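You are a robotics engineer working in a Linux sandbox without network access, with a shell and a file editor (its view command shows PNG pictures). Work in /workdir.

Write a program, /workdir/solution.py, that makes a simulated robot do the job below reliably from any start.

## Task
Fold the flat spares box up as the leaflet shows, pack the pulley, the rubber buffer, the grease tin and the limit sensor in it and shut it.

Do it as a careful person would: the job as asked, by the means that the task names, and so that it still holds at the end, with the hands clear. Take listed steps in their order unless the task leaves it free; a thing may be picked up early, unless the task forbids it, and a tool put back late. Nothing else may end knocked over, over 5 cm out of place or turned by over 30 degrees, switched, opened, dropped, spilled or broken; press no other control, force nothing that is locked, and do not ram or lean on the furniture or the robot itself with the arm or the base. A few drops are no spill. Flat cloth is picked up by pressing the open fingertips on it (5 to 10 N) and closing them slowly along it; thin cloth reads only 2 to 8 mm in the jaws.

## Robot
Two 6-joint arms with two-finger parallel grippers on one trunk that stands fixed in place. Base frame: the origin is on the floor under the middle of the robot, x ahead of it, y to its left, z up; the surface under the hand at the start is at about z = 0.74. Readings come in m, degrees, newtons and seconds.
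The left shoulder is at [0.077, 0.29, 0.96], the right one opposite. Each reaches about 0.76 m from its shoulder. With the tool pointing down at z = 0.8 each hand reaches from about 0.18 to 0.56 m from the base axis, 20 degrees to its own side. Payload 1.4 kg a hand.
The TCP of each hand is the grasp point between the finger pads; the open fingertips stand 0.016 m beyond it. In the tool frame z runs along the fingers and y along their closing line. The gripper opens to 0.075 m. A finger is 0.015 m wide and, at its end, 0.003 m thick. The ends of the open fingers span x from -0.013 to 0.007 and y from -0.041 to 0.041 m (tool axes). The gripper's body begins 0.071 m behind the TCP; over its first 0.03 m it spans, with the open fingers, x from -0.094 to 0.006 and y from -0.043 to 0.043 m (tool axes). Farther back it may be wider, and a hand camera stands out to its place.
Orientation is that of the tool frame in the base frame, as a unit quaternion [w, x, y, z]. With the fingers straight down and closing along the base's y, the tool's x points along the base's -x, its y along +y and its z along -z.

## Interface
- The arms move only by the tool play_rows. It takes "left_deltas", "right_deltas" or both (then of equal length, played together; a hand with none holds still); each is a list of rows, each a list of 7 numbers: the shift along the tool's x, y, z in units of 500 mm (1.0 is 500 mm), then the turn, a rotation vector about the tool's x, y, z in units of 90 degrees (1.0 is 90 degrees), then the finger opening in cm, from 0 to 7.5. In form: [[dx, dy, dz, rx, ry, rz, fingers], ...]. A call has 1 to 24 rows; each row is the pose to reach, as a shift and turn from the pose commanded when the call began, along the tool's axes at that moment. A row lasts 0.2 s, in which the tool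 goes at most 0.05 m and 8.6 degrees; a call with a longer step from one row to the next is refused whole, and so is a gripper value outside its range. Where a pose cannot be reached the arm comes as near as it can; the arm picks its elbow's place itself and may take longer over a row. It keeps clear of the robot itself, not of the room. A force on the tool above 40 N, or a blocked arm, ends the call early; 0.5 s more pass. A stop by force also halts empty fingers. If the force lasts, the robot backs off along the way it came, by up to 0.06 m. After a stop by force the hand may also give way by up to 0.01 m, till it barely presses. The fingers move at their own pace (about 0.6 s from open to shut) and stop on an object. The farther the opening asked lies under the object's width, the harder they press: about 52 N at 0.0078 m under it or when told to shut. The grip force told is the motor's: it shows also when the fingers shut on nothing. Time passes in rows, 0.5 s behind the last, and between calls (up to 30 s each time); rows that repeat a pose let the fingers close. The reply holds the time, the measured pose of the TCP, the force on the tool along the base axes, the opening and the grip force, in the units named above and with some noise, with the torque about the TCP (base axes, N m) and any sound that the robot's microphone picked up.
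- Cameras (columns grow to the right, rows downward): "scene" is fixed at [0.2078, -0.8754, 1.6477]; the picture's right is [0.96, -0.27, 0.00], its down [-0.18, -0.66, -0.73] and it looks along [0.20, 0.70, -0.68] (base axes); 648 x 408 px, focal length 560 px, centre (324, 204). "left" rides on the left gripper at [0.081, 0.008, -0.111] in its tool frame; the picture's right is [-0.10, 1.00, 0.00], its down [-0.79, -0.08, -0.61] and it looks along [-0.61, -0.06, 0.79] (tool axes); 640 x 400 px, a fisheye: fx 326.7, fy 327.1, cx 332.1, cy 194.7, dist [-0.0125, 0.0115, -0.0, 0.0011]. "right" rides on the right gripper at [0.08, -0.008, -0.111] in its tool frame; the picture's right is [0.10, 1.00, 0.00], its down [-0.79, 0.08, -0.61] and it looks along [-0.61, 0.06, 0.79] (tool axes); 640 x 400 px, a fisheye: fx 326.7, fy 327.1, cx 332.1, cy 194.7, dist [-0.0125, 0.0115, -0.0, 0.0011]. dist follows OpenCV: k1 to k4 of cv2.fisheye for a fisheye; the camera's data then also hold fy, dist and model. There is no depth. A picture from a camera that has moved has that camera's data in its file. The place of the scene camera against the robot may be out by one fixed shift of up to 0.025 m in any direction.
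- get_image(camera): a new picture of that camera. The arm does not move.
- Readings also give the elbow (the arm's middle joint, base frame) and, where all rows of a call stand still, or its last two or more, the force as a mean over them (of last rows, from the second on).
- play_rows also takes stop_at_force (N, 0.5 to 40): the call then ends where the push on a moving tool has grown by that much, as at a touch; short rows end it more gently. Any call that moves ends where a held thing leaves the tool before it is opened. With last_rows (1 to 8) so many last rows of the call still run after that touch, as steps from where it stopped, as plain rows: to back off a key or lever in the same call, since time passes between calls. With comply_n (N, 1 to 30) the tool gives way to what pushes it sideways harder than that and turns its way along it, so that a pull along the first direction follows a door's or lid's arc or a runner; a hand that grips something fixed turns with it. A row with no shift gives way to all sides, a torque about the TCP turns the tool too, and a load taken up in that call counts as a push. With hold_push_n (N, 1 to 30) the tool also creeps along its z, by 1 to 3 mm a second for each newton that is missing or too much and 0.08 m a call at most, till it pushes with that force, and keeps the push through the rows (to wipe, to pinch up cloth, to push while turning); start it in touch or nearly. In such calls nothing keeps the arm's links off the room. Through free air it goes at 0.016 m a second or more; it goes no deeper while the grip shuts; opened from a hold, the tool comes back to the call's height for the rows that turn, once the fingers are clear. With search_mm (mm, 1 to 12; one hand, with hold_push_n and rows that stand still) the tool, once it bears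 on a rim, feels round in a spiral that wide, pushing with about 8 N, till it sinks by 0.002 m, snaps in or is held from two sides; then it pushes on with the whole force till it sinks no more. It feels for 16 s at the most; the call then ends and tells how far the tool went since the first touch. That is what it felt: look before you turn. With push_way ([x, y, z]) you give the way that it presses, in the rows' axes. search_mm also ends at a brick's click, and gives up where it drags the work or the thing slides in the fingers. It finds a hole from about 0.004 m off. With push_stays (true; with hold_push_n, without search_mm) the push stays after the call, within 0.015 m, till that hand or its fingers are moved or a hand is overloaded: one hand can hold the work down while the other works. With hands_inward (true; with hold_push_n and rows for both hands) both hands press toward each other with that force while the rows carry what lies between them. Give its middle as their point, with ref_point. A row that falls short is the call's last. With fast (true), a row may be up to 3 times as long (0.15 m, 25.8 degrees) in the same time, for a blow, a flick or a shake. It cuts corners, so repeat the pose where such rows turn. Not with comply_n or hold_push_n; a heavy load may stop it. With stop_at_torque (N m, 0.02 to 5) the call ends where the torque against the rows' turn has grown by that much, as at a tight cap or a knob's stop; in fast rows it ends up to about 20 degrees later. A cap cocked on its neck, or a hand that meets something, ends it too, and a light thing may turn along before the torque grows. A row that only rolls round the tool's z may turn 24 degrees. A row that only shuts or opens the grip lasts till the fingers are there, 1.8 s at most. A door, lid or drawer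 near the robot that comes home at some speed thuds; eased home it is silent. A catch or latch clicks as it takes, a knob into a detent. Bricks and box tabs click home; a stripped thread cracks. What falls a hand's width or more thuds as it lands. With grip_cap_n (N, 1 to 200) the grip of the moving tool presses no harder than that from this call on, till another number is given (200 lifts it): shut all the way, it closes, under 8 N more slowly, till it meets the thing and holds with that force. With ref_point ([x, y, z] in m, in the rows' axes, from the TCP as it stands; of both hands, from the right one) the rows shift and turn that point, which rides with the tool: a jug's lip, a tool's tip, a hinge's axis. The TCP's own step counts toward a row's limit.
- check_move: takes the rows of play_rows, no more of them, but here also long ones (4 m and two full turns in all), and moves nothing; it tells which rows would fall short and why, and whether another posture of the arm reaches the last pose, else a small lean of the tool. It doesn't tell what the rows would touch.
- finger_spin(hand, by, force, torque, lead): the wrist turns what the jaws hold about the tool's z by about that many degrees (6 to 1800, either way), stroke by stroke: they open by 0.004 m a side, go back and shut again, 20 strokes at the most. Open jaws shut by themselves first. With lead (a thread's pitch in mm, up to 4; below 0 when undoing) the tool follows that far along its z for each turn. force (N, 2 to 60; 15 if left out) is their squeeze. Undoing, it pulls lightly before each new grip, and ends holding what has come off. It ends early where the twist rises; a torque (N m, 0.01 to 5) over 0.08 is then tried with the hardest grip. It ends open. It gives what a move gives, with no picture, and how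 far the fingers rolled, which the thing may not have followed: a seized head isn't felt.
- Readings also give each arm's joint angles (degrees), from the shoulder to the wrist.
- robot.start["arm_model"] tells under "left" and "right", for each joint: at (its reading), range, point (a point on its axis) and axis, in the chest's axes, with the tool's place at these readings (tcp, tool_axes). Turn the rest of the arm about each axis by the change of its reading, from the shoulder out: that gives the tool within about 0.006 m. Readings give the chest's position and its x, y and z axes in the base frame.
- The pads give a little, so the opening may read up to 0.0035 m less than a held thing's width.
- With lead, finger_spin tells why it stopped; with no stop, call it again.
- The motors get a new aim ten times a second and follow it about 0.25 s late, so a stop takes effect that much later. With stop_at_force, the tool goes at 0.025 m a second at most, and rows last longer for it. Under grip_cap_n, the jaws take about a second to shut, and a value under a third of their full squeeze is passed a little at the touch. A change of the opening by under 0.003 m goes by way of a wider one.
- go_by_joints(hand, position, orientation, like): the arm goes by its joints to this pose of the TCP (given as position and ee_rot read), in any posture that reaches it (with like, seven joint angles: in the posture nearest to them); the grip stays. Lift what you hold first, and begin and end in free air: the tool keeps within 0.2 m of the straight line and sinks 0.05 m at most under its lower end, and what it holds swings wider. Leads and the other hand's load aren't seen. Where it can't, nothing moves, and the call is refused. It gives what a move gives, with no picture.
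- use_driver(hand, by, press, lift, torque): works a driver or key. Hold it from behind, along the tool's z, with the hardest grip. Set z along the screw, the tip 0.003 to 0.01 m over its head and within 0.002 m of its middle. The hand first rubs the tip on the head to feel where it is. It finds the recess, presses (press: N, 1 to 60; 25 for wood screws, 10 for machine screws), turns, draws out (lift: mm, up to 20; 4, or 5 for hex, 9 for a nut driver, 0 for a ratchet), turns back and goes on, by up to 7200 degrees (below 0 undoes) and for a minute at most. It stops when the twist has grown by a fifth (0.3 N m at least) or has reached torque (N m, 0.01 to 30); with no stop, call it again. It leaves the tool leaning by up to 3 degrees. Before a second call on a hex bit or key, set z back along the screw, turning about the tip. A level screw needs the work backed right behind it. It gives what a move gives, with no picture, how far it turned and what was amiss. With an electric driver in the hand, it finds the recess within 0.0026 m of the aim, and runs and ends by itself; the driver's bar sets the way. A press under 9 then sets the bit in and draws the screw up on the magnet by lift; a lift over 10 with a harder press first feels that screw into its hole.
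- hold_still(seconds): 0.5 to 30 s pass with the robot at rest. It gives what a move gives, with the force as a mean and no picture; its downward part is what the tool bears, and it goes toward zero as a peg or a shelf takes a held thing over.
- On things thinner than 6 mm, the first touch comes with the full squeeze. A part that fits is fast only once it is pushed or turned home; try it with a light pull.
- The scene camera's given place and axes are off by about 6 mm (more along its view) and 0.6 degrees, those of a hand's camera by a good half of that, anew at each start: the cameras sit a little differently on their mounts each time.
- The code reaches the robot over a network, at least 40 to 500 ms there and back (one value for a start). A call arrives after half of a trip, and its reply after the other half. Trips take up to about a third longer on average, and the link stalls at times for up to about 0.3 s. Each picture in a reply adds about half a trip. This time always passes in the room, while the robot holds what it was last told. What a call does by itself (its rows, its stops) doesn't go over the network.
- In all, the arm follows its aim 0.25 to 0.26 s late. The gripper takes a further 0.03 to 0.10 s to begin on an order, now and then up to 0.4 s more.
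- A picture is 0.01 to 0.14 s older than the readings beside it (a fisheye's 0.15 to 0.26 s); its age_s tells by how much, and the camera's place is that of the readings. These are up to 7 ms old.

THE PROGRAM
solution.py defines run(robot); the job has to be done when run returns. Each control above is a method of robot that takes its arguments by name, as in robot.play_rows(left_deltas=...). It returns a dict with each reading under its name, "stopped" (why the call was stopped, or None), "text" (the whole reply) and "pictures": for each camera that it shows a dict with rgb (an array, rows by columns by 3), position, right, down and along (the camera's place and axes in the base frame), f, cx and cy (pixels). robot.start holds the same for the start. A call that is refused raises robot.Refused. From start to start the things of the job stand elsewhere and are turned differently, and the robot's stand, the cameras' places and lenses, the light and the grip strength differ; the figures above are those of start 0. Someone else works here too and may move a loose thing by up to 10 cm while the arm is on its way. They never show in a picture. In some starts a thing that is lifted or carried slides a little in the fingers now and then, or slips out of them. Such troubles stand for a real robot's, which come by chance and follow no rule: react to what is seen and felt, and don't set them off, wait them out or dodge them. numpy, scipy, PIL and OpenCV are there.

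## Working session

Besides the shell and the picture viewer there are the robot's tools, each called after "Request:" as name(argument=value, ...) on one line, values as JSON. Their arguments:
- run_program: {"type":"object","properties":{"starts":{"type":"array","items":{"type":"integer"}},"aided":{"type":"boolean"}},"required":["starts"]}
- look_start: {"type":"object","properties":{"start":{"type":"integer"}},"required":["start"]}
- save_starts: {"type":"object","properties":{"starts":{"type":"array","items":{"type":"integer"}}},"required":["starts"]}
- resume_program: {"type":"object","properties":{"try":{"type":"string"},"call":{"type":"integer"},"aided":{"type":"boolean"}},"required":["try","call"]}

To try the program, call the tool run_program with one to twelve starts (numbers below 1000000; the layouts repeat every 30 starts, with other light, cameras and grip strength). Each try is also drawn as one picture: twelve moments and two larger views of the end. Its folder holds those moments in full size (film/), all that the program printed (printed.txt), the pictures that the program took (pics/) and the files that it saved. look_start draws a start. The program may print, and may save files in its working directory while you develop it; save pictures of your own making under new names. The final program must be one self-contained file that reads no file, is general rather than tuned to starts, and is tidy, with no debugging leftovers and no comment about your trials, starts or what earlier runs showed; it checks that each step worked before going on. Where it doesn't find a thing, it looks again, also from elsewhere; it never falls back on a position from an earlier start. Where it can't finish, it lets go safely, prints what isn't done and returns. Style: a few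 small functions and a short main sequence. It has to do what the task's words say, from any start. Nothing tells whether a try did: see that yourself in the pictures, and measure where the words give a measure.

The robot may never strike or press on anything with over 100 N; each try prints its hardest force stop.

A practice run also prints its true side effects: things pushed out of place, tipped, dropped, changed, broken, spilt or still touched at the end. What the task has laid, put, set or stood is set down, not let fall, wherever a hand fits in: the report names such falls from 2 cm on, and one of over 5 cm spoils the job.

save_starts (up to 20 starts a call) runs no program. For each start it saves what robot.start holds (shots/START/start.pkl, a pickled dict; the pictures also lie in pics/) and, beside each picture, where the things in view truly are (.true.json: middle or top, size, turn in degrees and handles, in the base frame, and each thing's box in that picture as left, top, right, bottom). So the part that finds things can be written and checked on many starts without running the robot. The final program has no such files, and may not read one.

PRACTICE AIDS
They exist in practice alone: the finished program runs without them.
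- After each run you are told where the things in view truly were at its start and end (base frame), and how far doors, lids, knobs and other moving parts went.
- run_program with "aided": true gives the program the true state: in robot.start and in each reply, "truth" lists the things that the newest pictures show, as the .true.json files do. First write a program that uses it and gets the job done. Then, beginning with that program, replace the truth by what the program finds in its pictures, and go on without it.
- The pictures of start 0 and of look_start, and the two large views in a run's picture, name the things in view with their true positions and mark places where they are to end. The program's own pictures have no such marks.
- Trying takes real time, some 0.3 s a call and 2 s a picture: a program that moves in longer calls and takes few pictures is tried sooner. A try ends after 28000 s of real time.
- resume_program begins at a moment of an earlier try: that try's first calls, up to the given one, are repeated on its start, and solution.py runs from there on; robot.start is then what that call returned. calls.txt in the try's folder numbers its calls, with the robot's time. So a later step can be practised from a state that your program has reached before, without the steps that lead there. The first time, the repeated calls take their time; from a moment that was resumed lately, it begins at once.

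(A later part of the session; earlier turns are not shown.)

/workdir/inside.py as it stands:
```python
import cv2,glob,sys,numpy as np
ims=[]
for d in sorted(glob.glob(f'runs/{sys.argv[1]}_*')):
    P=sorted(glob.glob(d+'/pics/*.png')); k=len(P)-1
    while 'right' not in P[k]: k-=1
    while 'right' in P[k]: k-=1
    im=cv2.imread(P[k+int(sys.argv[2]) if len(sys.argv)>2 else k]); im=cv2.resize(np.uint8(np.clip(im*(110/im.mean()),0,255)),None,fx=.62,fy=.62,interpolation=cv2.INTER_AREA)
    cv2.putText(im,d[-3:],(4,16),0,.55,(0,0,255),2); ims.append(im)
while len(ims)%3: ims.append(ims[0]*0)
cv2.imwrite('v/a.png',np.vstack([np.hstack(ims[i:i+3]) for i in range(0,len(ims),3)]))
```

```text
truly, parts that move: flat spares box right front ear turns from 90 (shut) to 0 (open) degrees: -0 at the start, -18.5 to 138.4 on the way, 89.6 at the end; flat spares box lid turns from 90 (shut) to 0 (open) degrees: 0 at the start, -0.6 to 93.1 on the way, 93.1 at the end; flat spares box lid flap turns from 90 (shut) to 0 (open) degrees: 0 at the start, 0 to 122.2 on the way, 86.5 at the end; flat spares box right lid wing turns from 90 (shut) to 0 (open) degrees: 0 at the start, 0 to 172 on the way, 91.3 at the end; flat spares box right side turns from 90 (shut) to 0 (open) degrees: -0 at the start, -0 to 143.5 on the way, 89.3 at the end; flat spares box front wall turns from 90 (shut) to 0 (open) degrees: -0 at the start, -0.4 to 92.7 on the way, 89.4 at the end; flat spares box left lid wing turns from 90 (shut) to 0 (open) degrees: 0 at the start, 0 to 172 on the way, 91.7 at the end; flat spares box wall top turns from 90 (shut) to 0 (open) degrees: -0 at the start, -0.5 to 89.7 on the way, 86.3 at the end

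start 171: the program ran to its end; ended at 585 s after 338 calls; force stops 0; side effects: none; picture: runs/109_start171/film.png
truly, at the start (base frame, m): flat spares box middle [0.361, 0.042, 0.741], turned -178.0 degrees; pulley middle [0.494, 0.211, 0.749], turned -113.0 degrees; flat spares box inside top [0.361, 0.04, 0.743], turned -178.0 degrees; rubber buffer middle [0.556, 0.2, 0.749], turned -163.0 degrees; grease tin middle [0.523, 0.128, 0.749], turned -125.0 degrees; limit sensor middle [0.587, -0.021, 0.748], turned 30.0 degrees; flat spares box back wall middle [0.364, -0.058, 0.741], turned to -0.0 degrees (shut 90.0, open 0.0); flat spares box right back ear middle [0.27, -0.061, 0.741], turned to 0.0 degrees (shut 90.0, open 0.0); flat spares box lid middle [0.367, -0.153, 0.741], turned to 0.0 degrees (shut 90.0, open 0.0); flat spares box right lid wing middle [0.283, -0.159, 0.741], turned to 0.0 degrees (shut 90.0, open 0.0); flat spares box left lid wing middle [0.452, -0.154, 0.741], turned to 0.0 degrees (shut 90.0, open 0.0); flat spares box left back ear middle [0.459, -0.055, 0.741], turned to 0.0 degrees (shut 90.0, open 0.0); flat spares box lid flap middle [0.37, -0.244, 0.741], turned to 0.0 degrees (shut 90.0, open 0.0); flat spares box right side middle [0.266, 0.039, 0.741], turned to -0.0 degrees (shut 90.0, open 0.0); flat spares box inner wall middle [0.356, 0.195, 0.741], turned to 0.0 degrees (shut 90.0, open 0.0); flat spares box wall top middle [0.357, 0.169, 0.741], turned to -0.0 degrees (shut 90.0, open 0.0)
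truly, at the end (base frame, m): flat spares box middle [0.35, 0.008, 0.741], turned -178.0 degrees; flat spares box inside top [0.35, 0.007, 0.743], turned -178.0 degrees; flat spares box wall top middle [0.348, 0.082, 0.789], turned to 86.6 degrees (shut 90.0, open 0.0); flat spares box front wall middle [0.348, 0.085, 0.765], turned to 89.4 degrees (shut 90.0, open 0.0); white guide roller middle [0.425, 0.34, 0.746], turned -90.0 degrees; flat spares box inner wall middle [0.348, 0.078, 0.766], turned to 92.5 degrees (shut 90.0, open 0.0); orange bridge bar middle [0.35, 0.38, 0.744], turned 0.0 degrees; flat spares box back wall middle [0.352, -0.069, 0.765], turned to 87.4 degrees (shut 90.0, open 0.0); flat spares box right back ear middle [0.307, -0.066, 0.765], turned to 89.5 degrees (shut 90.0, open 0.0); white guide roller middle [0.5, 0.34, 0.746], turned -90.0 degrees; brass spacer middle [0.425, 0.415, 0.746], turned -90.0 degrees; flat spares box lid middle [0.35, 0.001, 0.786], turned to 94.1 degrees (shut 90.0, open 0.0); flat spares box right side middle [0.278, 0.006, 0.765], turned to 89.5 degrees (shut 90.0, open 0.0); flat spares box right lid wing middle [0.284, 0.002, 0.768], turned to 90.9 degrees (shut 90.0, open 0.0); flat spares box left side middle [0.422, 0.01, 0.765], turned to 89.5 degrees (shut 90.0, open 0.0); brass spacer middle [0.5, 0.415, 0.746], turned -90.0 degrees
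truly, parts that move: flat spares box back wall turns from 90 (shut) to 0 (open) degrees: -0 at the start, -1.3 to 90.5 on the way, 87.4 at the end; flat spares box right back ear turns from 90 (shut) to 0 (open) degrees: 0 at the start, -24 to 172 on the way, 89.5 at the end; flat spares box lid turns from 90 (shut) to 0 (open) degrees: 0 at the start, -0.4 to 94.1 on the way, 94.1 at the end; flat spares box right lid wing turns from 90 (shut) to 0 (open) degrees: 0 at the start, 0 to 172 on the way, 90.9 at the end; flat spares box left lid wing turns from 90 (shut) to 0 (open) degrees: 0 at the start, 0 to 172 on the way, 91 at the end; flat spares box left back ear turns from 90 (shut) to 0 (open) degrees: 0 at the start, -15.4 to 172 on the way, 89.4 at the end; flat spares box lid flap turns from 90 (shut) to 0 (open) degrees: 0 at the start, 0 to 109 on the way, 85.5 at the end; flat spares box right side turns from 90 (shut) to 0 (open) degrees: -0 at the start, -0 to 145.6 on the way, 89.5 at the end

start 172: the program ran to its end; ended at 553 s after 318 calls; force stops 0; side effects: none; picture: runs/109_start172/film.png
truly, at the start (base frame, m): flat spares box middle [0.344, 0.098, 0.741], turned 153.0 degrees; pulley middle [0.419, 0.361, 0.749], turned -113.0 degrees; flat spares box inside top [0.343, 0.097, 0.743], turned 153.0 degrees; rubber buffer middle [0.569, 0.288, 0.749], turned 68.0 degrees; grease tin middle [0.569, -0.044, 0.749], turned 173.0 degrees; limit sensor middle [0.589, 0.061, 0.748], turned -163.0 degrees; orange bridge bar middle [0.3, 0.48, 0.744], turned 0.0 degrees; brass spacer middle [0.375, 0.515, 0.746], turned -90.0 degrees; black carriage plate middle [0.425, 0.63, 0.77], turned -90.0 degrees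; orange bridge bar middle [0.3, 0.78, 0.744], turned 0.0 degrees; round spacer middle [0.375, 0.745, 0.746], turned -90.0 degrees; white guide roller middle [0.375, 0.44, 0.746], turned -90.0 degrees; orange t-shirt middle [0.46, -0.558, 0.766], its own corners (two of the hem, then the upper outer ends) [[0.405, -0.581, 0.746], [0.431, -0.534, 0.742], [0.469, -0.591, 0.741], [0.459, -0.412, 0.747]], the middle of its top edge [0.5, -0.52, 0.742], 20% lying open; brass spacer middle [0.45, 0.515, 0.746], turned -90.0 degrees; white guide roller middle [0.375, 0.82, 0.746], turned -90.0 degrees; white guide roller middle [0.45, 0.44, 0.746], turned -90.0 degrees
truly, at the end (base frame, m): flat spares box middle [0.326, 0.011, 0.741], turned -179.0 degrees; flat spares box inside top [0.326, 0.01, 0.743], turned -179.0 degrees; flat spares box wall top middle [0.325, 0.085, 0.789], turned to 87.3 degrees (shut 90.0, open 0.0); flat spares box front wall middle [0.325, 0.088, 0.765], turned to 89.4 degrees (shut 90.0, open 0.0); flat spares box inner wall middle [0.325, 0.081, 0.766], turned to 91.8 degrees (shut 90.0, open 0.0); flat spares box back wall middle [0.327, -0.066, 0.765], turned to 87.4 degrees (shut 90.0, open 0.0); flat spares box lid middle [0.326, 0.004, 0.787], turned to 94.1 degrees (shut 90.0, open 0.0); white guide roller middle [0.375, 0.44, 0.746], turned -90.0 degrees; flat spares box right side middle [0.254, 0.01, 0.765], turned to 89.4 degrees (shut 90.0, open 0.0); flat spares box right lid wing middle [0.259, 0.006, 0.769], turned to 90.3 degrees (shut 90.0, open 0.0); flat spares box left side middle [0.398, 0.013, 0.765], turned to 89.4 degrees (shut 90.0, open 0.0); orange bridge bar middle [0.3, 0.48, 0.744], turned 0.0 degrees; white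 guide roller middle [0.45, 0.44, 0.746], turned -90.0 degrees; brass spacer middle [0.375, 0.515, 0.746], turned -90.0 degrees; steel thumb nut middle [0.52, 0.45, 0.747], turned 90.0 degrees; brass spacer middle [0.45, 0.515, 0.746], turned -90.0 degrees
truly, parts that move: flat spares box right side turns from 90 (shut) to 0 (open) degrees: -0 at the start, -0 to 142.7 on the way, 89.4 at the end; flat spares box lid flap turns from 90 (shut) to 0 (open) degrees: 0 at the start, 0 to 96.2 on the way, 85.6 at the end; flat spares box lid turns from 90 (shut) to 0 (open) degrees: -0 at the start, -0.6 to 94.1 on the way, 94.1 at the end; flat spares box left lid wing turns from 90 (shut) to 0 (open) degrees: 0 at the start, 0 to 172 on the way, 90.7 at the end; flat spares box right back ear turns from 90 (shut) to 0 (open) degrees: 0 at the start, -16.9 to 172 on the way, 89.5 at the end; flat spares box right front ear turns from 90 (shut) to 0 (open) degrees: -0 at the start, -16.9 to 136 on the way, 89.6 at the end; flat spares box right lid wing turns from 90 (shut) to 0 (open) degrees: 0 at the start, 0 to 172 on the way, 90.3 at the end; flat spares box back wall turns from 90 (shut) to 0 (open) degrees: -0 at the start, -2.1 to 90.6 on the way, 87.4 at the end

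start 173: the program ran to its end; ended at 620 s after 366 calls; force stops 0; side effects: none; picture: runs/109_start173/film.png
truly, at the start (base frame, m): flat spares box middle [0.425, -0.077, 0.741], turned 165.0 degrees; pulley middle [0.617, -0.205, 0.749], turned 142.0 degrees; flat spares box inside top [0.425, -0.079, 0.743], turned 165.0 degrees; rubber buffer middle [0.58, 0.087, 0.749], turned 28.0 degrees; grease tin middle [0.623, -0.07, 0.749], turned -172.0 degrees; limit sensor middle [0.65, -0.149, 0.748], turned 9.0 degrees; round spacer middle [0.425, 0.545, 0.746], turned -90.0 degrees; orange bridge bar middle [0.35, 0.58, 0.744], turned 0.0 degrees; flat spares box right back ear middle [0.307, -0.149, 0.741], turned to 0.0 degrees (shut 90.0, open 0.0); black carriage plate middle [0.475, 0.43, 0.77], turned -90.0 degrees; flat spares box right lid wing middle [0.292, -0.247, 0.741], turned to 0.0 degrees (shut 90.0, open 0.0); flat spares box back wall middle [0.399, -0.174, 0.741], turned to -0.0 degrees (shut 90.0, open 0.0); white guide roller middle [0.425, 0.62, 0.746], turned -90.0 degrees; round spacer middle [0.5, 0.545, 0.746], turned -90.0 degrees; flat spares box right side middle [0.333, -0.053, 0.741], turned to -0.0 degrees (shut 90.0, open 0.0); flat spares box lid middle [0.375, -0.266, 0.741], turned to 0.0 degrees (shut 90.0, open 0.0)
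truly, at the end (base frame, m): flat spares box middle [0.342, 0.015, 0.741], turned -179.0 degrees; flat spares box inside top [0.342, 0.013, 0.743], turned -179.0 degrees; orange bridge bar middle [0.35, 0.28, 0.744], turned 0.0 degrees; flat spares box wall top middle [0.34, 0.089, 0.789], turned to 86.9 degrees (shut 90.0, open 0.0); white guide roller middle [0.425, 0.24, 0.746], turned -90.0 degrees; flat spares box front wall middle [0.34, 0.092, 0.765], turned to 89.4 degrees (shut 90.0, open 0.0); brass spacer middle [0.425, 0.315, 0.746], turned -90.0 degrees; flat spares box inner wall middle [0.34, 0.085, 0.766], turned to 92.2 degrees (shut 90.0, open 0.0); flat spares box lid flap middle [0.34, 0.08, 0.767], turned to 86.1 degrees (shut 90.0, open 0.0); flat spares box back wall middle [0.344, -0.062, 0.765], turned to 87.5 degrees (shut 90.0, open 0.0); white guide roller middle [0.5, 0.24, 0.746], turned -90.0 degrees; brass spacer middle [0.5, 0.315, 0.746], turned -90.0 degrees; flat spares box lid middle [0.342, 0.008, 0.787], turned to 93.6 degrees (shut 90.0, open 0.0); flat spares box right lid wing middle [0.275, 0.009, 0.769], turned to 91.2 degrees (shut 90.0, open 0.0); flat spares box right side middle [0.27, 0.013, 0.765], turned to 89.4 degrees (shut 90.0, open 0.0); flat spares box left side middle [0.413, 0.017, 0.765], turned to 89.4 degrees (shut 90.0, open 0.0)
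truly, parts that move: flat spares box right back ear turns from 90 (shut) to 0 (open) degrees: 0 at the start, -24.3 to 172 on the way, 89.4 at the end; flat spares box right lid wing turns from 90 (shut) to 0 (open) degrees: 0 at the start, -0.3 to 172 on the way, 91.2 at the end; flat spares box back wall turns from 90 (shut) to 0 (open) degrees: -0 at the start, -0.2 to 90.6 on the way, 87.5 at the end; flat spares box right side turns from 90 (shut) to 0 (open) degrees: -0 at the start, -0 to 145.7 on the way, 89.4 at the end; flat spares box lid turns from 90 (shut) to 0 (open) degrees: 0 at the start, -0.5 to 93.6 on the way, 93.6 at the end; flat spares box right front ear turns from 90 (shut) to 0 (open) degrees: -0 at the start, -24.3 to 135.5 on the way, 89.6 at the end; flat spares box lid flap turns from 90 (shut) to 0 (open) degrees: 0 at the start, 0 to 122.5 on the way, 86.1 at the end; flat spares box inner wall turns from 90 (shut) to 0 (open) degrees: 0 at the start, -0.3 to 121.7 on the way, 92.2 at the end

start 174: the program ran to its end; ended at 628 s after 362 calls; force stops 0; side effects: none; picture: runs/109_start174/film.png
truly, at the start (base frame, m): flat spares box middle [0.343, 0.043, 0.741], turned 161.0 degrees; pulley middle [0.517, 0.027, 0.749], turned 143.0 degrees; flat spares box inside top [0.342, 0.041, 0.743], turned 161.0 degrees; rubber buffer middle [0.402, 0.261, 0.749], turned -85.0 degrees; grease tin middle [0.438, -0.169, 0.749], turned 108.0 degrees; limit sensor middle [0.526, -0.084, 0.748], turned 20.0 degrees; orange t-shirt middle [0.41, -0.658, 0.766], its own corners (two of the hem, then the upper outer ends) [[0.355, -0.681, 0.746], [0.38, -0.634, 0.742], [0.419, -0.692, 0.741], [0.408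, -0.512, 0.747]], the middle of its top edge [0.449, -0.62, 0.742], 20% lying open; flat spares box right front ear middle [0.287, 0.171, 0.741], turned to -0.0 degrees (shut 90.0, open 0.0); flat spares box front wall middle [0.376, 0.138, 0.741], turned to -0.0 degrees (shut 90.0, open 0.0); flat spares box wall top middle [0.385, 0.163, 0.741], turned to -0.0 degrees (shut 90.0, open 0.0); flat spares box right side middle [0.253, 0.075, 0.741], turned to -0.0 degrees (shut 90.0, open 0.0); flat spares box inner wall middle [0.394, 0.188, 0.741], turned to 0.0 degrees (shut 90.0, open 0.0); white guide roller middle [0.325, 0.34, 0.746], turned -90.0 degrees; flat spares box left front ear middle [0.466, 0.108, 0.741], turned to -0.0 degrees (shut 90.0, open 0.0); white guide roller middle [0.4, 0.34, 0.746], turned -90.0 degrees; flat spares box right back ear middle [0.22, -0.019, 0.741], turned to 0.0 degrees (shut 90.0, open 0.0)
truly, at the end (base frame, m): flat spares box middle [0.328, 0.008, 0.741], turned 179.0 degrees; flat spares box inside top [0.328, 0.007, 0.743], turned 179.0 degrees; white guide roller middle [0.325, 0.34, 0.746], turned -90.0 degrees; flat spares box wall top middle [0.329, 0.082, 0.789], turned to 86.9 degrees (shut 90.0, open 0.0); white guide roller middle [0.4, 0.34, 0.746], turned -90.0 degrees; flat spares box front wall middle [0.329, 0.085, 0.765], turned to 89.4 degrees (shut 90.0, open 0.0); flat spares box right front ear middle [0.286, 0.082, 0.765], turned to 89.6 degrees (shut 90.0, open 0.0); flat spares box inner wall middle [0.329, 0.078, 0.766], turned to 92.2 degrees (shut 90.0, open 0.0); flat spares box back wall middle [0.327, -0.069, 0.765], turned to 88.1 degrees (shut 90.0, open 0.0); orange bridge bar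 middle [0.25, 0.38, 0.744], turned 0.0 degrees; brass spacer middle [0.325, 0.415, 0.746], turned -90.0 degrees; steel thumb nut middle [0.47, 0.35, 0.747], turned 90.0 degrees; brass spacer middle [0.4, 0.415, 0.746], turned -90.0 degrees; flat spares box lid middle [0.328, 0.002, 0.786], turned to 93.6 degrees (shut 90.0, open 0.0); flat spares box right side middle [0.256, 0.009, 0.765], turned to 89.5 degrees (shut 90.0, open 0.0); flat spares box right lid wing middle [0.261, 0.005, 0.768], turned to 90.9 degrees (shut 90.0, open 0.0)
truly, parts that move: flat spares box right front ear turns from 90 (shut) to 0 (open) degrees: -0 at the start, -19.9 to 135.8 on the way, 89.6 at the end; flat spares box front wall turns from 90 (shut) to 0 (open) degrees: -0 at the start, -0.4 to 95.3 on the way, 89.4 at the end; flat spares box wall top turns from 90 (shut) to 0 (open) degrees: -0 at the start, -0.7 to 88.6 on the way, 86.9 at the end; flat spares box right side turns from 90 (shut) to 0 (open) degrees: -0 at the start, -0 to 144.1 on the way, 89.5 at the end; flat spares box inner wall turns from 90 (shut) to 0 (open) degrees: 0 at the start, -0.3 to 116.7 on the way, 92.2 at the end; flat spares box left front ear turns from 90 (shut) to 0 (open) degrees: -0 at the start, -10 to 136.4 on the way, 89.6 at the end; flat spares box right back ear turns from 90 (shut) to 0 (open) degrees: 0 at the start, -19.8 to 172 on the way, 90.1 at the end; flat spares box lid turns from 90 (shut) to 0 (open) degrees: 0 at the start, -0.5 to 93.6 on the way, 93.6 at the end

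start 175: the program ran to its end; ended at 698 s after 410 calls; force stops 0; side effects: rc bridge1 was pushed out of place; picture: runs/109_start175/film.png
truly, at the start (base frame, m): flat spares box middle [0.355, -0.012, 0.741], turned 173.0 degrees; pulley middle [0.551, 0.063, 0.749], turned -20.0 degrees; flat spares box inside top [0.355, -0.013, 0.743], turned 173.0 degrees; rubber buffer middle [0.5, -0.039, 0.749], turned -81.0 degrees; grease tin middle [0.505, -0.13, 0.749], turned -9.0 degrees; limit sensor middle [0.521, -0.237, 0.748], turned -156.0 degrees; flat spares box lid middle [0.332, -0.205, 0.741], turned to -0.0 degrees (shut 90.0, open 0.0); flat spares box lid flap middle [0.322, -0.295, 0.741], turned to 0.0 degrees (shut 90.0, open 0.0); flat spares box left lid wing middle [0.416, -0.218, 0.741], turned to 0.0 degrees (shut 90.0, open 0.0); flat spares box right lid wing middle [0.248, -0.198, 0.741], turned to 0.0 degrees (shut 90.0, open 0.0); flat spares box back wall middle [0.344, -0.111, 0.741], turned to -0.0 degrees (shut 90.0, open 0.0); flat spares box right side middle [0.261, 0.0, 0.741], turned to -0.0 degrees (shut 90.0, open 0.0); flat spares box right front ear middle [0.273, 0.101, 0.741], turned to -0.0 degrees (shut 90.0, open 0.0); flat spares box left back ear middle [0.438, -0.122, 0.741], turned to 0.0 degrees (shut 90.0, open 0.0); flat spares box right back ear middle [0.249, -0.099, 0.741], turned to 0.0 degrees (shut 90.0, open 0.0); flat spares box front wall middle [0.367, 0.088, 0.741], turned to -0.0 degrees (shut 90.0, open 0.0)
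truly, at the end (base frame, m): flat spares box middle [0.337, 0.017, 0.741], turned -177.0 degrees; flat spares box inside top [0.337, 0.015, 0.743], turned -177.0 degrees; orange bridge bar middle [0.39, 0.248, 0.744], turned 2.0 degrees; flat spares box wall top middle [0.334, 0.09, 0.789], turned to 86.9 degrees (shut 90.0, open 0.0); white guide roller middle [0.425, 0.24, 0.746], turned -90.0 degrees; flat spares box front wall middle [0.333, 0.093, 0.765], turned to 89.4 degrees (shut 90.0, open 0.0); brass spacer middle [0.425, 0.315, 0.746], turned -90.0 degrees; flat spares box inner wall middle [0.334, 0.086, 0.766], turned to 92.3 degrees (shut 90.0, open 0.0); flat spares box lid flap middle [0.334, 0.082, 0.767], turned to 86.0 degrees (shut 90.0, open 0.0); flat spares box back wall middle [0.34, -0.061, 0.765], turned to 87.4 degrees (shut 90.0, open 0.0); flat spares box right back ear middle [0.295, -0.059, 0.765], turned to 89.5 degrees (shut 90.0, open 0.0); white guide roller middle [0.5, 0.24, 0.746], turned -90.0 degrees; brass spacer middle [0.5, 0.315, 0.746], turned -90.0 degrees; flat spares box lid middle [0.337, 0.01, 0.787], turned to 93.7 degrees (shut 90.0, open 0.0); flat spares box right side middle [0.265, 0.013, 0.765], turned to 89.4 degrees (shut 90.0, open 0.0); flat spares box right lid wing middle [0.27, 0.009, 0.769], turned to 90.3 degrees (shut 90.0, open 0.0)
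truly, parts that move: flat spares box lid turns from 90 (shut) to 0 (open) degrees: -0 at the start, -0.5 to 93.7 on the way, 93.7 at the end; flat spares box lid flap turns from 90 (shut) to 0 (open) degrees: 0 at the start, 0 to 108.3 on the way, 86 at the end; flat spares box left lid wing turns from 90 (shut) to 0 (open) degrees: 0 at the start, 0 to 172 on the way, 90.4 at the end; flat spares box right lid wing turns from 90 (shut) to 0 (open) degrees: 0 at the start, 0 to 172 on the way, 90.3 at the end; flat spares box back wall turns from 90 (shut) to 0 (open) degrees: -0 at the start, -0.9 to 90.6 on the way, 87.4 at the end; flat spares box right side turns from 90 (shut) to 0 (open) degrees: -0 at the start, -0 to 142.7 on the way, 89.4 at the end; flat spares box right front ear turns from 90 (shut) to 0 (open) degrees: -0 at the start, -16.8 to 136.3 on the way, 89.6 at the end; flat spares box left back ear turns from 90 (shut) to 0 (open) degrees: 0 at the start, -18 to 172 on the way, 89.7 at the end

start 176: the program ran to its end; ended at 612 s after 360 calls; force stops 0; side effects: none; picture: runs/109_start176/film.png
truly, at the start (base frame, m): flat spares box middle [0.351, 0.028, 0.741], turned 170.0 degrees; pulley middle [0.55, 0.185, 0.749], turned 179.0 degrees; flat spares box inside top [0.351, 0.027, 0.743], turned 170.0 degrees; rubber buffer middle [0.567, -0.119, 0.749], turned -114.0 degrees; grease tin middle [0.558, 0.03, 0.749], turned -34.0 degrees; limit sensor middle [0.595, 0.126, 0.748], turned 98.0 degrees; flat spares box back wall middle [0.333, -0.07, 0.741], turned to -0.0 degrees (shut 90.0, open 0.0); flat spares box inner wall middle [0.378, 0.18, 0.741], turned to 0.0 degrees (shut 90.0, open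 0.0); flat spares box wall top middle [0.373, 0.154, 0.741], turned to -0.0 degrees (shut 90.0, open 0.0); flat spares box lid middle [0.316, -0.164, 0.741], turned to 0.0 degrees (shut 90.0, open 0.0); flat spares box front wall middle [0.369, 0.127, 0.741], turned to -0.0 degrees (shut 90.0, open 0.0); flat spares box right front ear middle [0.276, 0.146, 0.741], turned to -0.0 degrees (shut 90.0, open 0.0); flat spares box right back ear middle [0.24, -0.053, 0.741], turned to 0.0 degrees (shut 90.0, open 0.0); flat spares box left back ear middle [0.427, -0.086, 0.741], turned to 0.0 degrees (shut 90.0, open 0.0); flat spares box right lid wing middle [0.232, -0.152, 0.741], turned to 0.0 degrees (shut 90.0, open 0.0); flat spares box left lid wing middle [0.399, -0.182, 0.741], turned to 0.0 degrees (shut 90.0, open 0.0)
truly, at the end (base frame, m): flat spares box middle [0.335, 0.019, 0.741], turned -179.0 degrees; flat spares box inside top [0.335, 0.017, 0.743], turned -179.0 degrees; flat spares box wall top middle [0.334, 0.093, 0.789], turned to 86.7 degrees (shut 90.0, open 0.0); flat spares box front wall middle [0.334, 0.096, 0.765], turned to 89.4 degrees (shut 90.0, open 0.0); flat spares box inner wall middle [0.334, 0.089, 0.766], turned to 92.4 degrees (shut 90.0, open 0.0); flat spares box back wall middle [0.336, -0.058, 0.765], turned to 87.6 degrees (shut 90.0, open 0.0); white guide roller middle [0.375, 0.39, 0.746], turned -90.0 degrees; orange bridge bar middle [0.3, 0.43, 0.744], turned 0.0 degrees; white guide roller middle [0.45, 0.39, 0.746], turned -90.0 degrees; flat spares box lid middle [0.335, 0.012, 0.787], turned to 93.8 degrees (shut 90.0, open 0.0); flat spares box right side middle [0.263, 0.018, 0.765], turned to 89.4 degrees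 (shut 90.0, open 0.0); flat spares box right lid wing middle [0.269, 0.014, 0.769], turned to 91.5 degrees (shut 90.0, open 0.0); flat spares box left side middle [0.407, 0.02, 0.765], turned to 89.4 degrees (shut 90.0, open 0.0); brass spacer middle [0.375, 0.465, 0.746], turned -90.0 degrees; steel thumb nut middle [0.52, 0.4, 0.747], turned 90.0 degrees; brass spacer middle [0.45, 0.465, 0.746], turned -90.0 degrees
truly, parts that move: flat spares box back wall turns from 90 (shut) to 0 (open) degrees: -0 at the start, -1.8 to 90.5 on the way, 87.6 at the end; flat spares box inner wall turns from 90 (shut) to 0 (open) degrees: 0 at the start, -0.2 to 123.6 on the way, 92.4 at the end; flat spares box wall top turns from 90 (shut) to 0 (open) degrees: -0 at the start, -0.9 to 88.4 on the way, 86.7 at the end; flat spares box lid turns from 90 (shut) to 0 (open) degrees: 0 at the start, -0.4 to 93.8 on the way, 93.8 at the end; flat spares box front wall turns from 90 (shut) to 0 (open) degrees: -0 at the start, -0.3 to 90.6 on the way, 89.4 at the end; flat spares box right front ear turns from 90 (shut) to 0 (open) degrees: -0 at the start, -20.1 to 135.2 on the way, 89.6 at the end; flat spares box right back ear turns from 90 (shut) to 0 (open) degrees: 0 at the start, -20.1 to 172 on the way, 89.8 at the end; flat spares box left back ear turns from 90 (shut) to 0 (open) degrees: 0 at the start, -12 to 172 on the way, 89.8 at the end

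start 177: the program ran to its end; ended at 570 s after 336 calls; force stops 0; side effects: none; picture: runs/109_start177/film.png
truly, at the start (base frame, m): flat spares box middle [0.29, 0.02, 0.741], turned 165.0 degrees; pulley middle [0.527, 0.132, 0.749], turned -137.0 degrees; flat spares box inside top [0.29, 0.018, 0.743], turned 165.0 degrees; rubber buffer middle [0.486, -0.161, 0.749], turned 157.0 degrees; grease tin middle [0.462, -0.027, 0.749], turned 73.0 degrees; limit sensor middle [0.513, 0.054, 0.748], turned 111.0 degrees; flat spares box front wall middle [0.316, 0.117, 0.741], turned to -0.0 degrees (shut 90.0, open 0.0); flat spares box wall top middle [0.322, 0.143, 0.741], turned to -0.0 degrees (shut 90.0, open 0.0); flat spares box inner wall middle [0.329, 0.168, 0.741], turned to 0.0 degrees (shut 90.0, open 0.0); flat spares box left front ear middle [0.408, 0.095, 0.741], turned to -0.0 degrees (shut 90.0, open 0.0); flat spares box right front ear middle [0.224, 0.143, 0.741], turned to -0.0 degrees (shut 90.0, open 0.0); flat spares box left side middle [0.383, -0.004, 0.741], turned to -0.0 degrees (shut 90.0, open 0.0); flat spares box right side middle [0.198, 0.044, 0.741], turned to -0.0 degrees (shut 90.0, open 0.0); flat spares box left back ear middle [0.357, -0.101, 0.741], turned to 0.0 degrees (shut 90.0, open 0.0); flat spares box back wall middle [0.265, -0.077, 0.741], turned to -0.0 degrees (shut 90.0, open 0.0); flat spares box left lid wing middle [0.323, -0.194, 0.741], turned to 0.0 degrees (shut 90.0, open 0.0)
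truly, at the end (base frame, m): flat spares box middle [0.345, 0.002, 0.741], turned 180.0 degrees; flat spares box inside top [0.345, 0.0, 0.743], turned 180.0 degrees; flat spares box wall top middle [0.346, 0.076, 0.789], turned to 86.8 degrees (shut 90.0, open 0.0); white guide roller middle [0.325, 0.34, 0.746], turned -90.0 degrees; white guide roller middle [0.4, 0.34, 0.746], turned -90.0 degrees; flat spares box front wall middle [0.346, 0.079, 0.765], turned to 89.4 degrees (shut 90.0, open 0.0); flat spares box right front ear middle [0.303, 0.076, 0.765], turned to 89.6 degrees (shut 90.0, open 0.0); flat spares box inner wall middle [0.346, 0.072, 0.766], turned to 92.3 degrees (shut 90.0, open 0.0); flat spares box back wall middle [0.345, -0.076, 0.765], turned to 87.4 degrees (shut 90.0, open 0.0); flat spares box right back ear middle [0.3, -0.071, 0.765], turned to 89.5 degrees (shut 90.0, open 0.0); orange bridge bar middle [0.25, 0.38, 0.744], turned 0.0 degrees; steel thumb nut middle [0.47, 0.35, 0.747], turned 90.0 degrees; brass spacer middle [0.325, 0.415, 0.746], turned -90.0 degrees; brass spacer middle [0.4, 0.415, 0.746], turned -90.0 degrees; flat spares box lid middle [0.345, -0.005, 0.787], turned to 93.9 degrees (shut 90.0, open 0.0); steel thumb nut middle [0.47, 0.41, 0.747], turned 90.0 degrees
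truly, parts that move: flat spares box front wall turns from 90 (shut) to 0 (open) degrees: -0 at the start, -0.4 to 94 on the way, 89.4 at the end; flat spares box wall top turns from 90 (shut) to 0 (open) degrees: -0 at the start, -0.7 to 88.9 on the way, 86.8 at the end; flat spares box inner wall turns from 90 (shut) to 0 (open) degrees: 0 at the start, -0.2 to 117 on the way, 92.3 at the end; flat spares box left front ear turns from 90 (shut) to 0 (open) degrees: -0 at the start, -13.3 to 142.4 on the way, 89.6 at the end; flat spares box right front ear turns from 90 (shut) to 0 (open) degrees: -0 at the start, -19.5 to 136.6 on the way, 89.6 at the end; flat spares box left side turns from 90 (shut) to 0 (open) degrees: -0 at the start, -0 to 141.2 on the way, 89.4 at the end; flat spares box right side turns from 90 (shut) to 0 (open) degrees: -0 at the start, -0 to 143.9 on the way, 89.4 at the end; flat spares box left back ear turns from 90 (shut) to 0 (open) degrees: 0 at the start, -13.2 to 172 on the way, 89.5 at the end

start 178: the program ran to its end; ended at 564 s after 312 calls; force stops 0; side effects: none; picture: runs/109_start178/film.png
truly, at the start (base frame, m): flat spares box middle [0.373, -0.108, 0.741], turned 162.0 degrees; pulley middle [0.495, 0.217, 0.749], turned -90.0 degrees; flat spares box inside top [0.372, -0.109, 0.743], turned 162.0 degrees; rubber buffer middle [0.547, -0.233, 0.749], turned -174.0 degrees; grease tin middle [0.581, -0.115, 0.749], turned -141.0 degrees; limit sensor middle [0.476, -0.262, 0.748], turned 70.0 degrees; flat spares box back wall middle [0.343, -0.203, 0.741], turned to -0.0 degrees (shut 90.0, open 0.0); flat spares box right front ear middle [0.313, 0.019, 0.741], turned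 to -0.0 degrees (shut 90.0, open 0.0); flat spares box lid middle [0.314, -0.294, 0.741], turned to 0.0 degrees (shut 90.0, open 0.0); flat spares box right back ear middle [0.252, -0.174, 0.741], turned to 0.0 degrees (shut 90.0, open 0.0); flat spares box left back ear middle [0.433, -0.231, 0.741], turned to 0.0 degrees (shut 90.0, open 0.0); flat spares box inner wall middle [0.42, 0.039, 0.741], turned to 0.0 degrees (shut 90.0, open 0.0); flat spares box wall top middle [0.412, 0.014, 0.741], turned to -0.0 degrees (shut 90.0, open 0.0); flat spares box front wall middle [0.403, -0.012, 0.741], turned to -0.0 degrees (shut 90.0, open 0.0); flat spares box right lid wing middle [0.232, -0.271, 0.741], turned to 0.0 degrees (shut 90.0, open 0.0); flat spares box left lid wing middle [0.394, -0.322, 0.741], turned to 0.0 degrees (shut 90.0, open 0.0)
truly, at the end (base frame, m): flat spares box middle [0.342, 0.004, 0.741], turned 180.0 degrees; flat spares box inside top [0.342, 0.002, 0.743], turned 180.0 degrees; white guide roller middle [0.375, 0.29, 0.746], turned -90.0 degrees; flat spares box wall top middle [0.342, 0.077, 0.789], turned to 90.4 degrees (shut 90.0, open 0.0); orange bridge bar middle [0.3, 0.33, 0.744], turned 0.0 degrees; flat spares box front wall middle [0.342, 0.081, 0.765], turned to 89.4 degrees (shut 90.0, open 0.0); white guide roller middle [0.45, 0.29, 0.746], turned -90.0 degrees; flat spares box right front ear middle [0.3, 0.077, 0.765], turned to 89.6 degrees (shut 90.0, open 0.0); flat spares box inner wall middle [0.342, 0.073, 0.765], turned to 88.7 degrees (shut 90.0, open 0.0); brass spacer middle [0.375, 0.365, 0.746], turned -90.0 degrees; flat spares box lid flap middle [0.342, 0.069, 0.766], turned to 86.2 degrees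 (shut 90.0, open 0.0); flat spares box back wall middle [0.341, -0.074, 0.765], turned to 87.8 degrees (shut 90.0, open 0.0); flat spares box right back ear middle [0.296, -0.069, 0.765], turned to 89.9 degrees (shut 90.0, open 0.0); brass spacer middle [0.45, 0.365, 0.746], turned -90.0 degrees; steel thumb nut middle [0.52, 0.3, 0.747], turned 90.0 degrees; flat spares box lid middle [0.342, -0.003, 0.787], turned to 93.6 degrees (shut 90.0, open 0.0)
truly, parts that move: flat spares box back wall turns from 90 (shut) to 0 (open) degrees: -0 at the start, -2.2 to 90.5 on the way, 87.8 at the end; flat spares box right front ear turns from 90 (shut) to 0 (open) degrees: -0 at the start, -16.5 to 138.9 on the way, 89.6 at the end; flat spares box lid turns from 90 (shut) to 0 (open) degrees: 0 at the start, -0.6 to 93.6 on the way, 93.6 at the end; flat spares box right back ear turns from 90 (shut) to 0 (open) degrees: 0 at the start, -16.4 to 172 on the way, 89.9 at the end; flat spares box left back ear turns from 90 (shut) to 0 (open) degrees: 0 at the start, -15.1 to 172 on the way, 89.6 at the end; flat spares box inner wall turns from 90 (shut) to 0 (open) degrees: 0 at the start, 0 to 107.1 on the way, 88.7 at the end; flat spares box wall top turns from 90 (shut) to 0 (open) degrees: -0 at the start, -0.8 to 98.6 on the way, 90.4 at the end; flat spares box front wall turns from 90 (shut) to 0 (open) degrees: -0 at the start, -0.4 to 93.1 on the way, 89.4 at the end

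start 195: the program ran to its end; ended at 539 s after 312 calls; force stops 0; side effects: none; picture: runs/109_start195/film.png
truly, at the start (base frame, m): flat spares box middle [0.312, 0.139, 0.741], turned -143.0 degrees; pulley middle [0.542, 0.191, 0.749], turned -101.0 degrees; flat spares box inside top [0.313, 0.138, 0.743], turned -143.0 degrees; rubber buffer middle [0.464, 0.259, 0.749], turned -128.0 degrees; grease tin middle [0.563, 0.017, 0.749], turned -48.0 degrees; limit sensor middle [0.567, 0.109, 0.748], turned 25.0 degrees; flat spares box left front ear middle [0.325, 0.278, 0.741], turned to -0.0 degrees (shut 90.0, open 0.0); flat spares box right back ear middle [0.297, 0.003, 0.741], turned to 0.0 degrees (shut 90.0, open 0.0); flat spares box front wall middle [0.251, 0.219, 0.741], turned to -0.0 degrees (shut 90.0, open 0.0); flat spares box left side middle [0.387, 0.197, 0.741], turned to -0.0 degrees (shut 90.0, open 0.0); flat spares box wall top middle [0.234, 0.24, 0.741], turned to -0.0 degrees (shut 90.0, open 0.0); flat spares box right lid wing middle [0.365, -0.07, 0.741], turned to 0.0 degrees (shut 90.0, open 0.0); white guide roller middle [0.375, 0.39, 0.746], turned -90.0 degrees; flat spares box inner wall middle [0.218, 0.261, 0.741], turned to 0.0 degrees (shut 90.0, open 0.0); orange bridge bar middle [0.3, 0.43, 0.744], turned 0.0 degrees; white guide roller middle [0.45, 0.39, 0.746], turned -90.0 degrees
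truly, at the end (base frame, m): flat spares box middle [0.349, 0.015, 0.741], turned -177.0 degrees; flat spares box inside top [0.35, 0.013, 0.743], turned -177.0 degrees; flat spares box wall top middle [0.345, 0.088, 0.789], turned to 86.9 degrees (shut 90.0, open 0.0); flat spares box front wall middle [0.345, 0.091, 0.765], turned to 89.4 degrees (shut 90.0, open 0.0); flat spares box inner wall middle [0.345, 0.084, 0.766], turned to 92.2 degrees (shut 90.0, open 0.0); white guide roller middle [0.375, 0.39, 0.746], turned -90.0 degrees; flat spares box back wall middle [0.354, -0.063, 0.765], turned to 87.4 degrees (shut 90.0, open 0.0); flat spares box right back ear middle [0.309, -0.061, 0.765], turned to 89.5 degrees (shut 90.0, open 0.0); orange bridge bar middle [0.3, 0.43, 0.744], turned 0.0 degrees; white guide roller middle [0.45, 0.39, 0.746], turned -90.0 degrees; flat spares box lid middle [0.35, 0.008, 0.786], turned to 94.2 degrees (shut 90.0, open 0.0); brass spacer middle [0.375, 0.465, 0.746], turned -90.0 degrees; flat spares box right side middle [0.278, 0.011, 0.765], turned to 89.5 degrees (shut 90.0, open 0.0); flat spares box right lid wing middle [0.283, 0.006, 0.768], turned to 90.5 degrees (shut 90.0, open 0.0); flat spares box left side middle [0.421, 0.019, 0.765], turned to 89.5 degrees (shut 90.0, open 0.0); steel thumb nut middle [0.52, 0.4, 0.747], turned 90.0 degrees
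truly, parts that move: flat spares box left front ear turns from 90 (shut) to 0 (open) degrees: -0 at the start, -11.7 to 139.2 on the way, 89.6 at the end; flat spares box right back ear turns from 90 (shut) to 0 (open) degrees: 0 at the start, -20.5 to 172 on the way, 89.5 at the end; flat spares box front wall turns from 90 (shut) to 0 (open) degrees: -0 at the start, -0.3 to 93.9 on the way, 89.4 at the end; flat spares box left side turns from 90 (shut) to 0 (open) degrees: -0 at the start, -0 to 140.3 on the way, 89.5 at the end; flat spares box wall top turns from 90 (shut) to 0 (open) degrees: -0 at the start, -0.6 to 88.7 on the way, 86.9 at the end; flat spares box right lid wing turns from 90 (shut) to 0 (open) degrees: 0 at the start, 0 to 172 on the way, 90.5 at the end; flat spares box inner wall turns from 90 (shut) to 0 (open) degrees: 0 at the start, -0.1 to 116.6 on the way, 92.2 at the end; flat spares box right front ear turns from 90 (shut) to 0 (open) degrees: -0 at the start, -20.5 to 133.1 on the way, 89.6 at the end
```

```bash
cd /workdir && for d in runs/109_*; do echo -n "$d: "; cat $d/printed.txt | head -3; python3 - <<EOF
L=[l.split() for l in open('$d/calls.txt')]
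print([L[i][1] for i in range(12,len(L)-1) if L[i][3]=='get_image' and L[i+1][3]=='get_image'])
EOF
done; python3 inside.py 109; cmp solution.py runs/109_start168/solution.py && echo same
```

```text
runs/109_start168: ['450.8']
runs/109_start169: []
runs/109_start170: []
runs/109_start171: []
runs/109_start172: []
runs/109_start173: []
runs/109_start174: []
runs/109_start175: ['283.1', '285.3', '287.2']
runs/109_start176: []
runs/109_start177: []
runs/109_start178: []
runs/109_start195: []
same
```

```bash
cd /workdir && python3 - <<'EOF'
import cv2,glob,numpy as np
d='runs/109_start175'
L=[l.split() for l in open(d+'/calls.txt')]
G=[l for l in L if l[3]=='get_image']
P=sorted(glob.glob(d+'/pics/*.png'))[3:]
sel=[(g,p) for g,p in zip(G,P) if 'left' in p and float(g[1])<400]
print([(g[0],g[1]) for g,p in sel])
idx=np.linspace(0,len(sel)-1,min(30,len(sel))).astype(int)
ims=[]
for i in idx:
    g,p=sel[i]
    im=cv2.imread(p); im=cv2.resize(np.uint8(np.clip(im*(110/im.mean()),0,255)),None,fx=.42,fy=.42,interpolation=cv2.INTER_AREA)
    cv2.putText(im,g[0]+' '+g[1],(4,16),0,.55,(0,0,255),2); ims.append(im)
while len(ims)%5: ims.append(ims[0]*0)
cv2.imwrite('v/b.png',np.vstack([np.hstack(ims[i:i+5]) for i in range(0,len(ims),5)]))
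EOF
```

```text
[('2', '1.7'), ('5', '3.9'), ('8', '5.9'), ('11', '9.1'), ('35', '53.6'), ('43', '62.6'), ('52', '78.1'), ('60', '91.5'), ('66', '102.5'), ('74', '115.6'), ('83', '130.6'), ('89', '138.9'), ('98', '153.8'), ('107', '169.0'), ('111', '176.7'), ('129', '208.3'), ('132', '214.7'), ('134', '217.1'), ('137', '223.7'), ('139', '226.5'), ('143', '234.1'), ('168', '283.1'), ('171', '285.3'), ('174', '287.2'), ('182', '307.7'), ('192', '320.6'), ('238', '396.7')]
```

View /workdir/v/b.png

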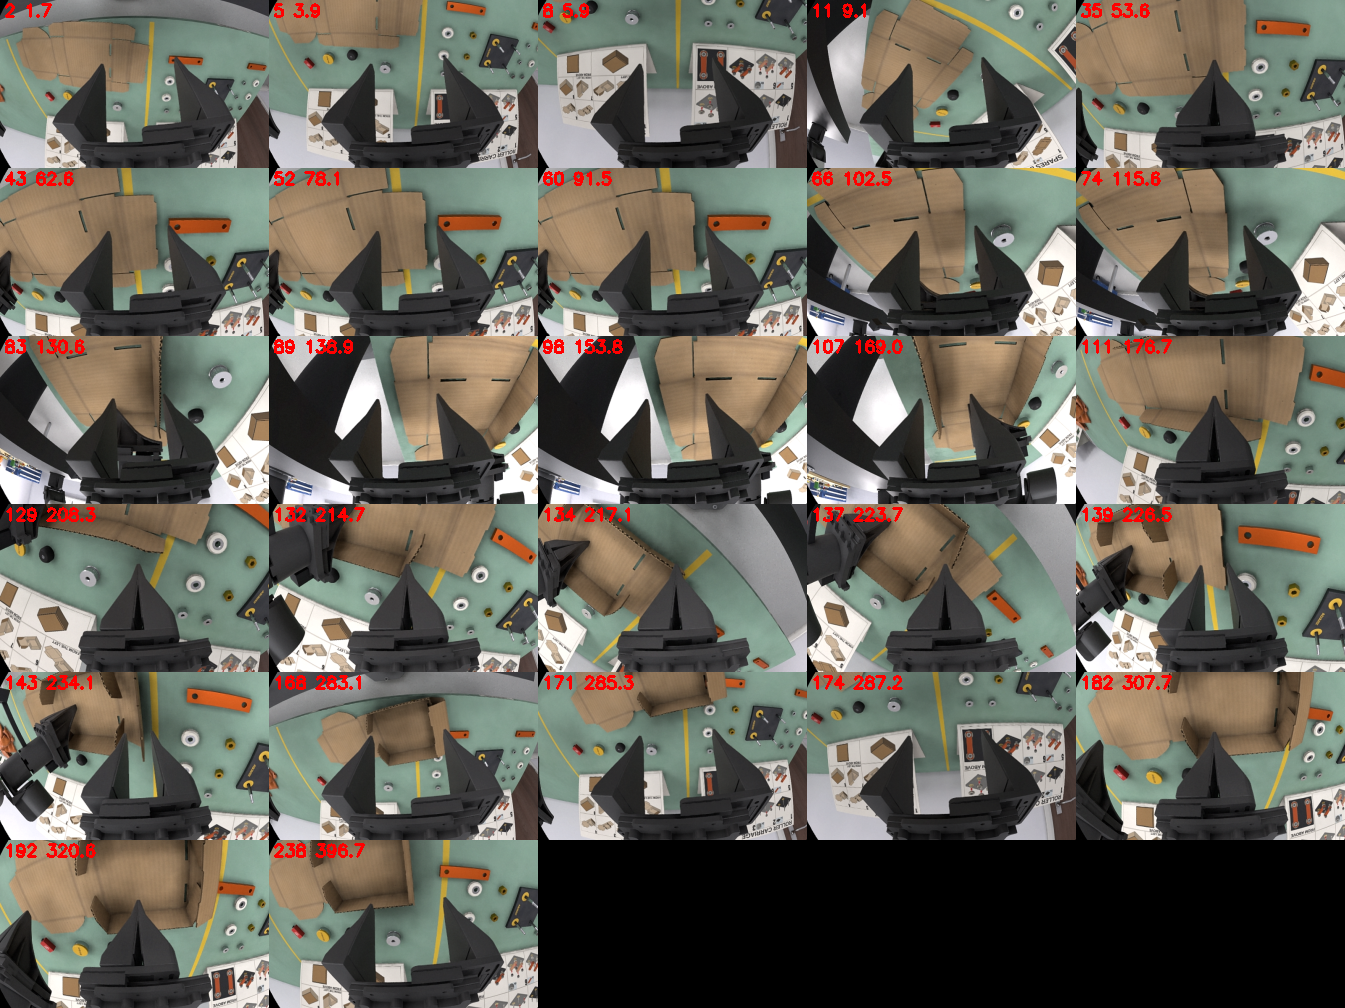

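View /workdir/v/a.png

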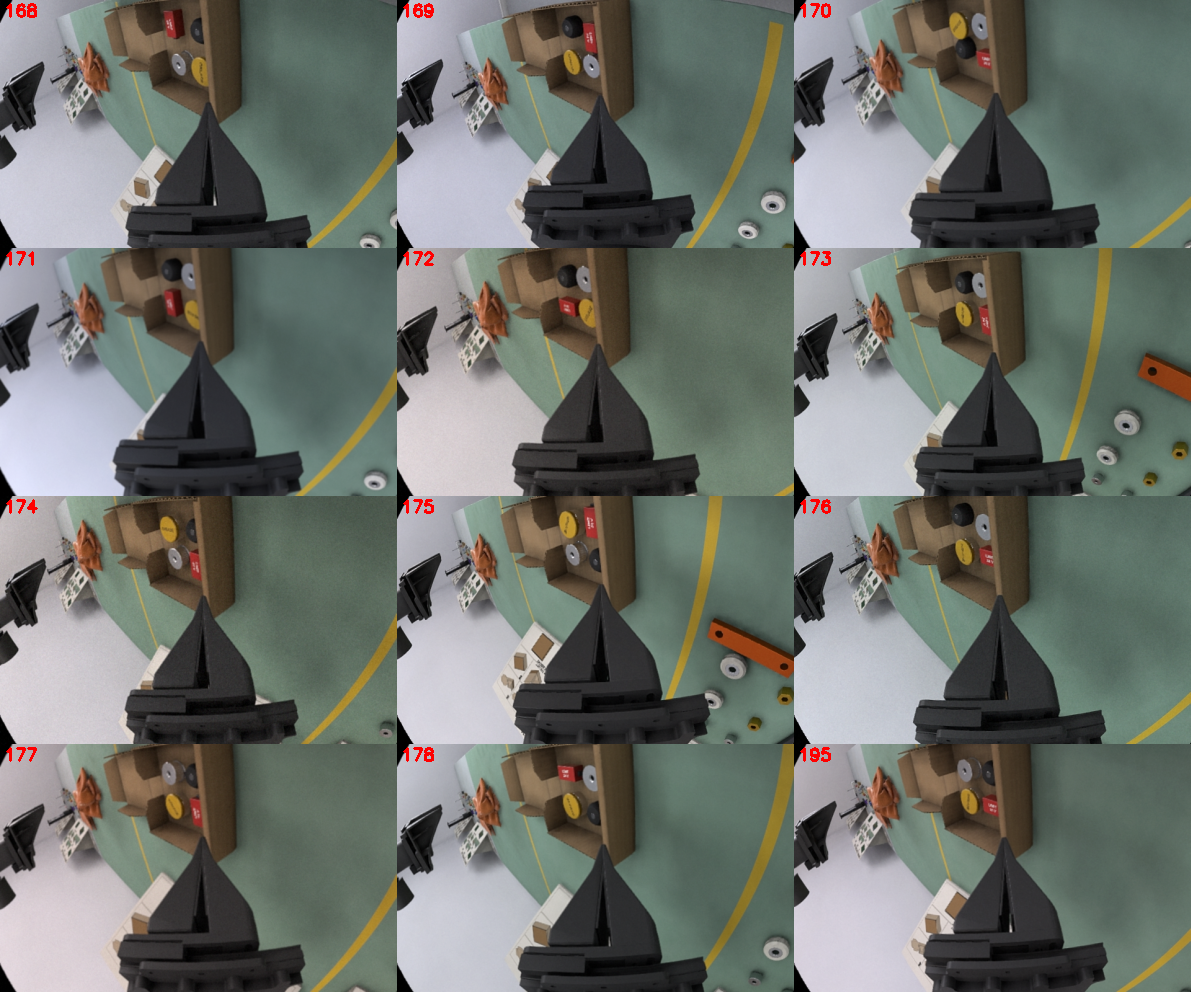

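```bash
cd /workdir && python3 - <<'EOF'
import cv2,glob,numpy as np
d='runs/109_start175'
L=[l.split() for l in open(d+'/calls.txt')]
print(' '.join(f'{l[0]}:{l[1]}:{l[3][:3]}' for l in L[160:198]))
G=[l for l in L if l[3]=='get_image']
P=sorted(glob.glob(d+'/pics/*.png'))[3:]
ims=[]
for g,p in zip(G,P):
    if g[0] in ('168','171','182','192'):
        im=cv2.imread(p); im=np.uint8(np.clip(im*(110/im.mean()),0,255))
        cv2.putText(im,g[0]+' '+g[1],(4,16),0,.55,(0,0,255),2); ims.append(im)
cv2.imwrite('v/b.png',np.vstack([np.hstack(ims[:2]),np.hstack(ims[2:])]))
EOF
```

```text
161:273.2:pla 162:275.0:pla 163:276.9:pla 164:277.7:go_ 165:280.6:pla 166:281.4:go_ 167:283.0:pla 168:283.1:get 169:283.2:get 170:285.1:pla 171:285.3:get 172:285.5:get 173:287.1:pla 174:287.2:get 175:287.4:get 176:298.0:pla 177:299.8:pla 178:302.7:pla 179:305.7:pla 180:306.7:pla 181:307.5:go_ 182:307.7:get 183:309.3:pla 184:310.1:go_ 185:310.4:get 186:312.3:pla 187:314.2:pla 188:315.6:pla 189:318.6:pla 190:319.6:pla 191:320.5:go_ 192:320.6:get 193:321.9:pla 194:322.7:go_ 195:322.8:get 196:324.8:pla 197:326.4:pla 198:326.5:get
```

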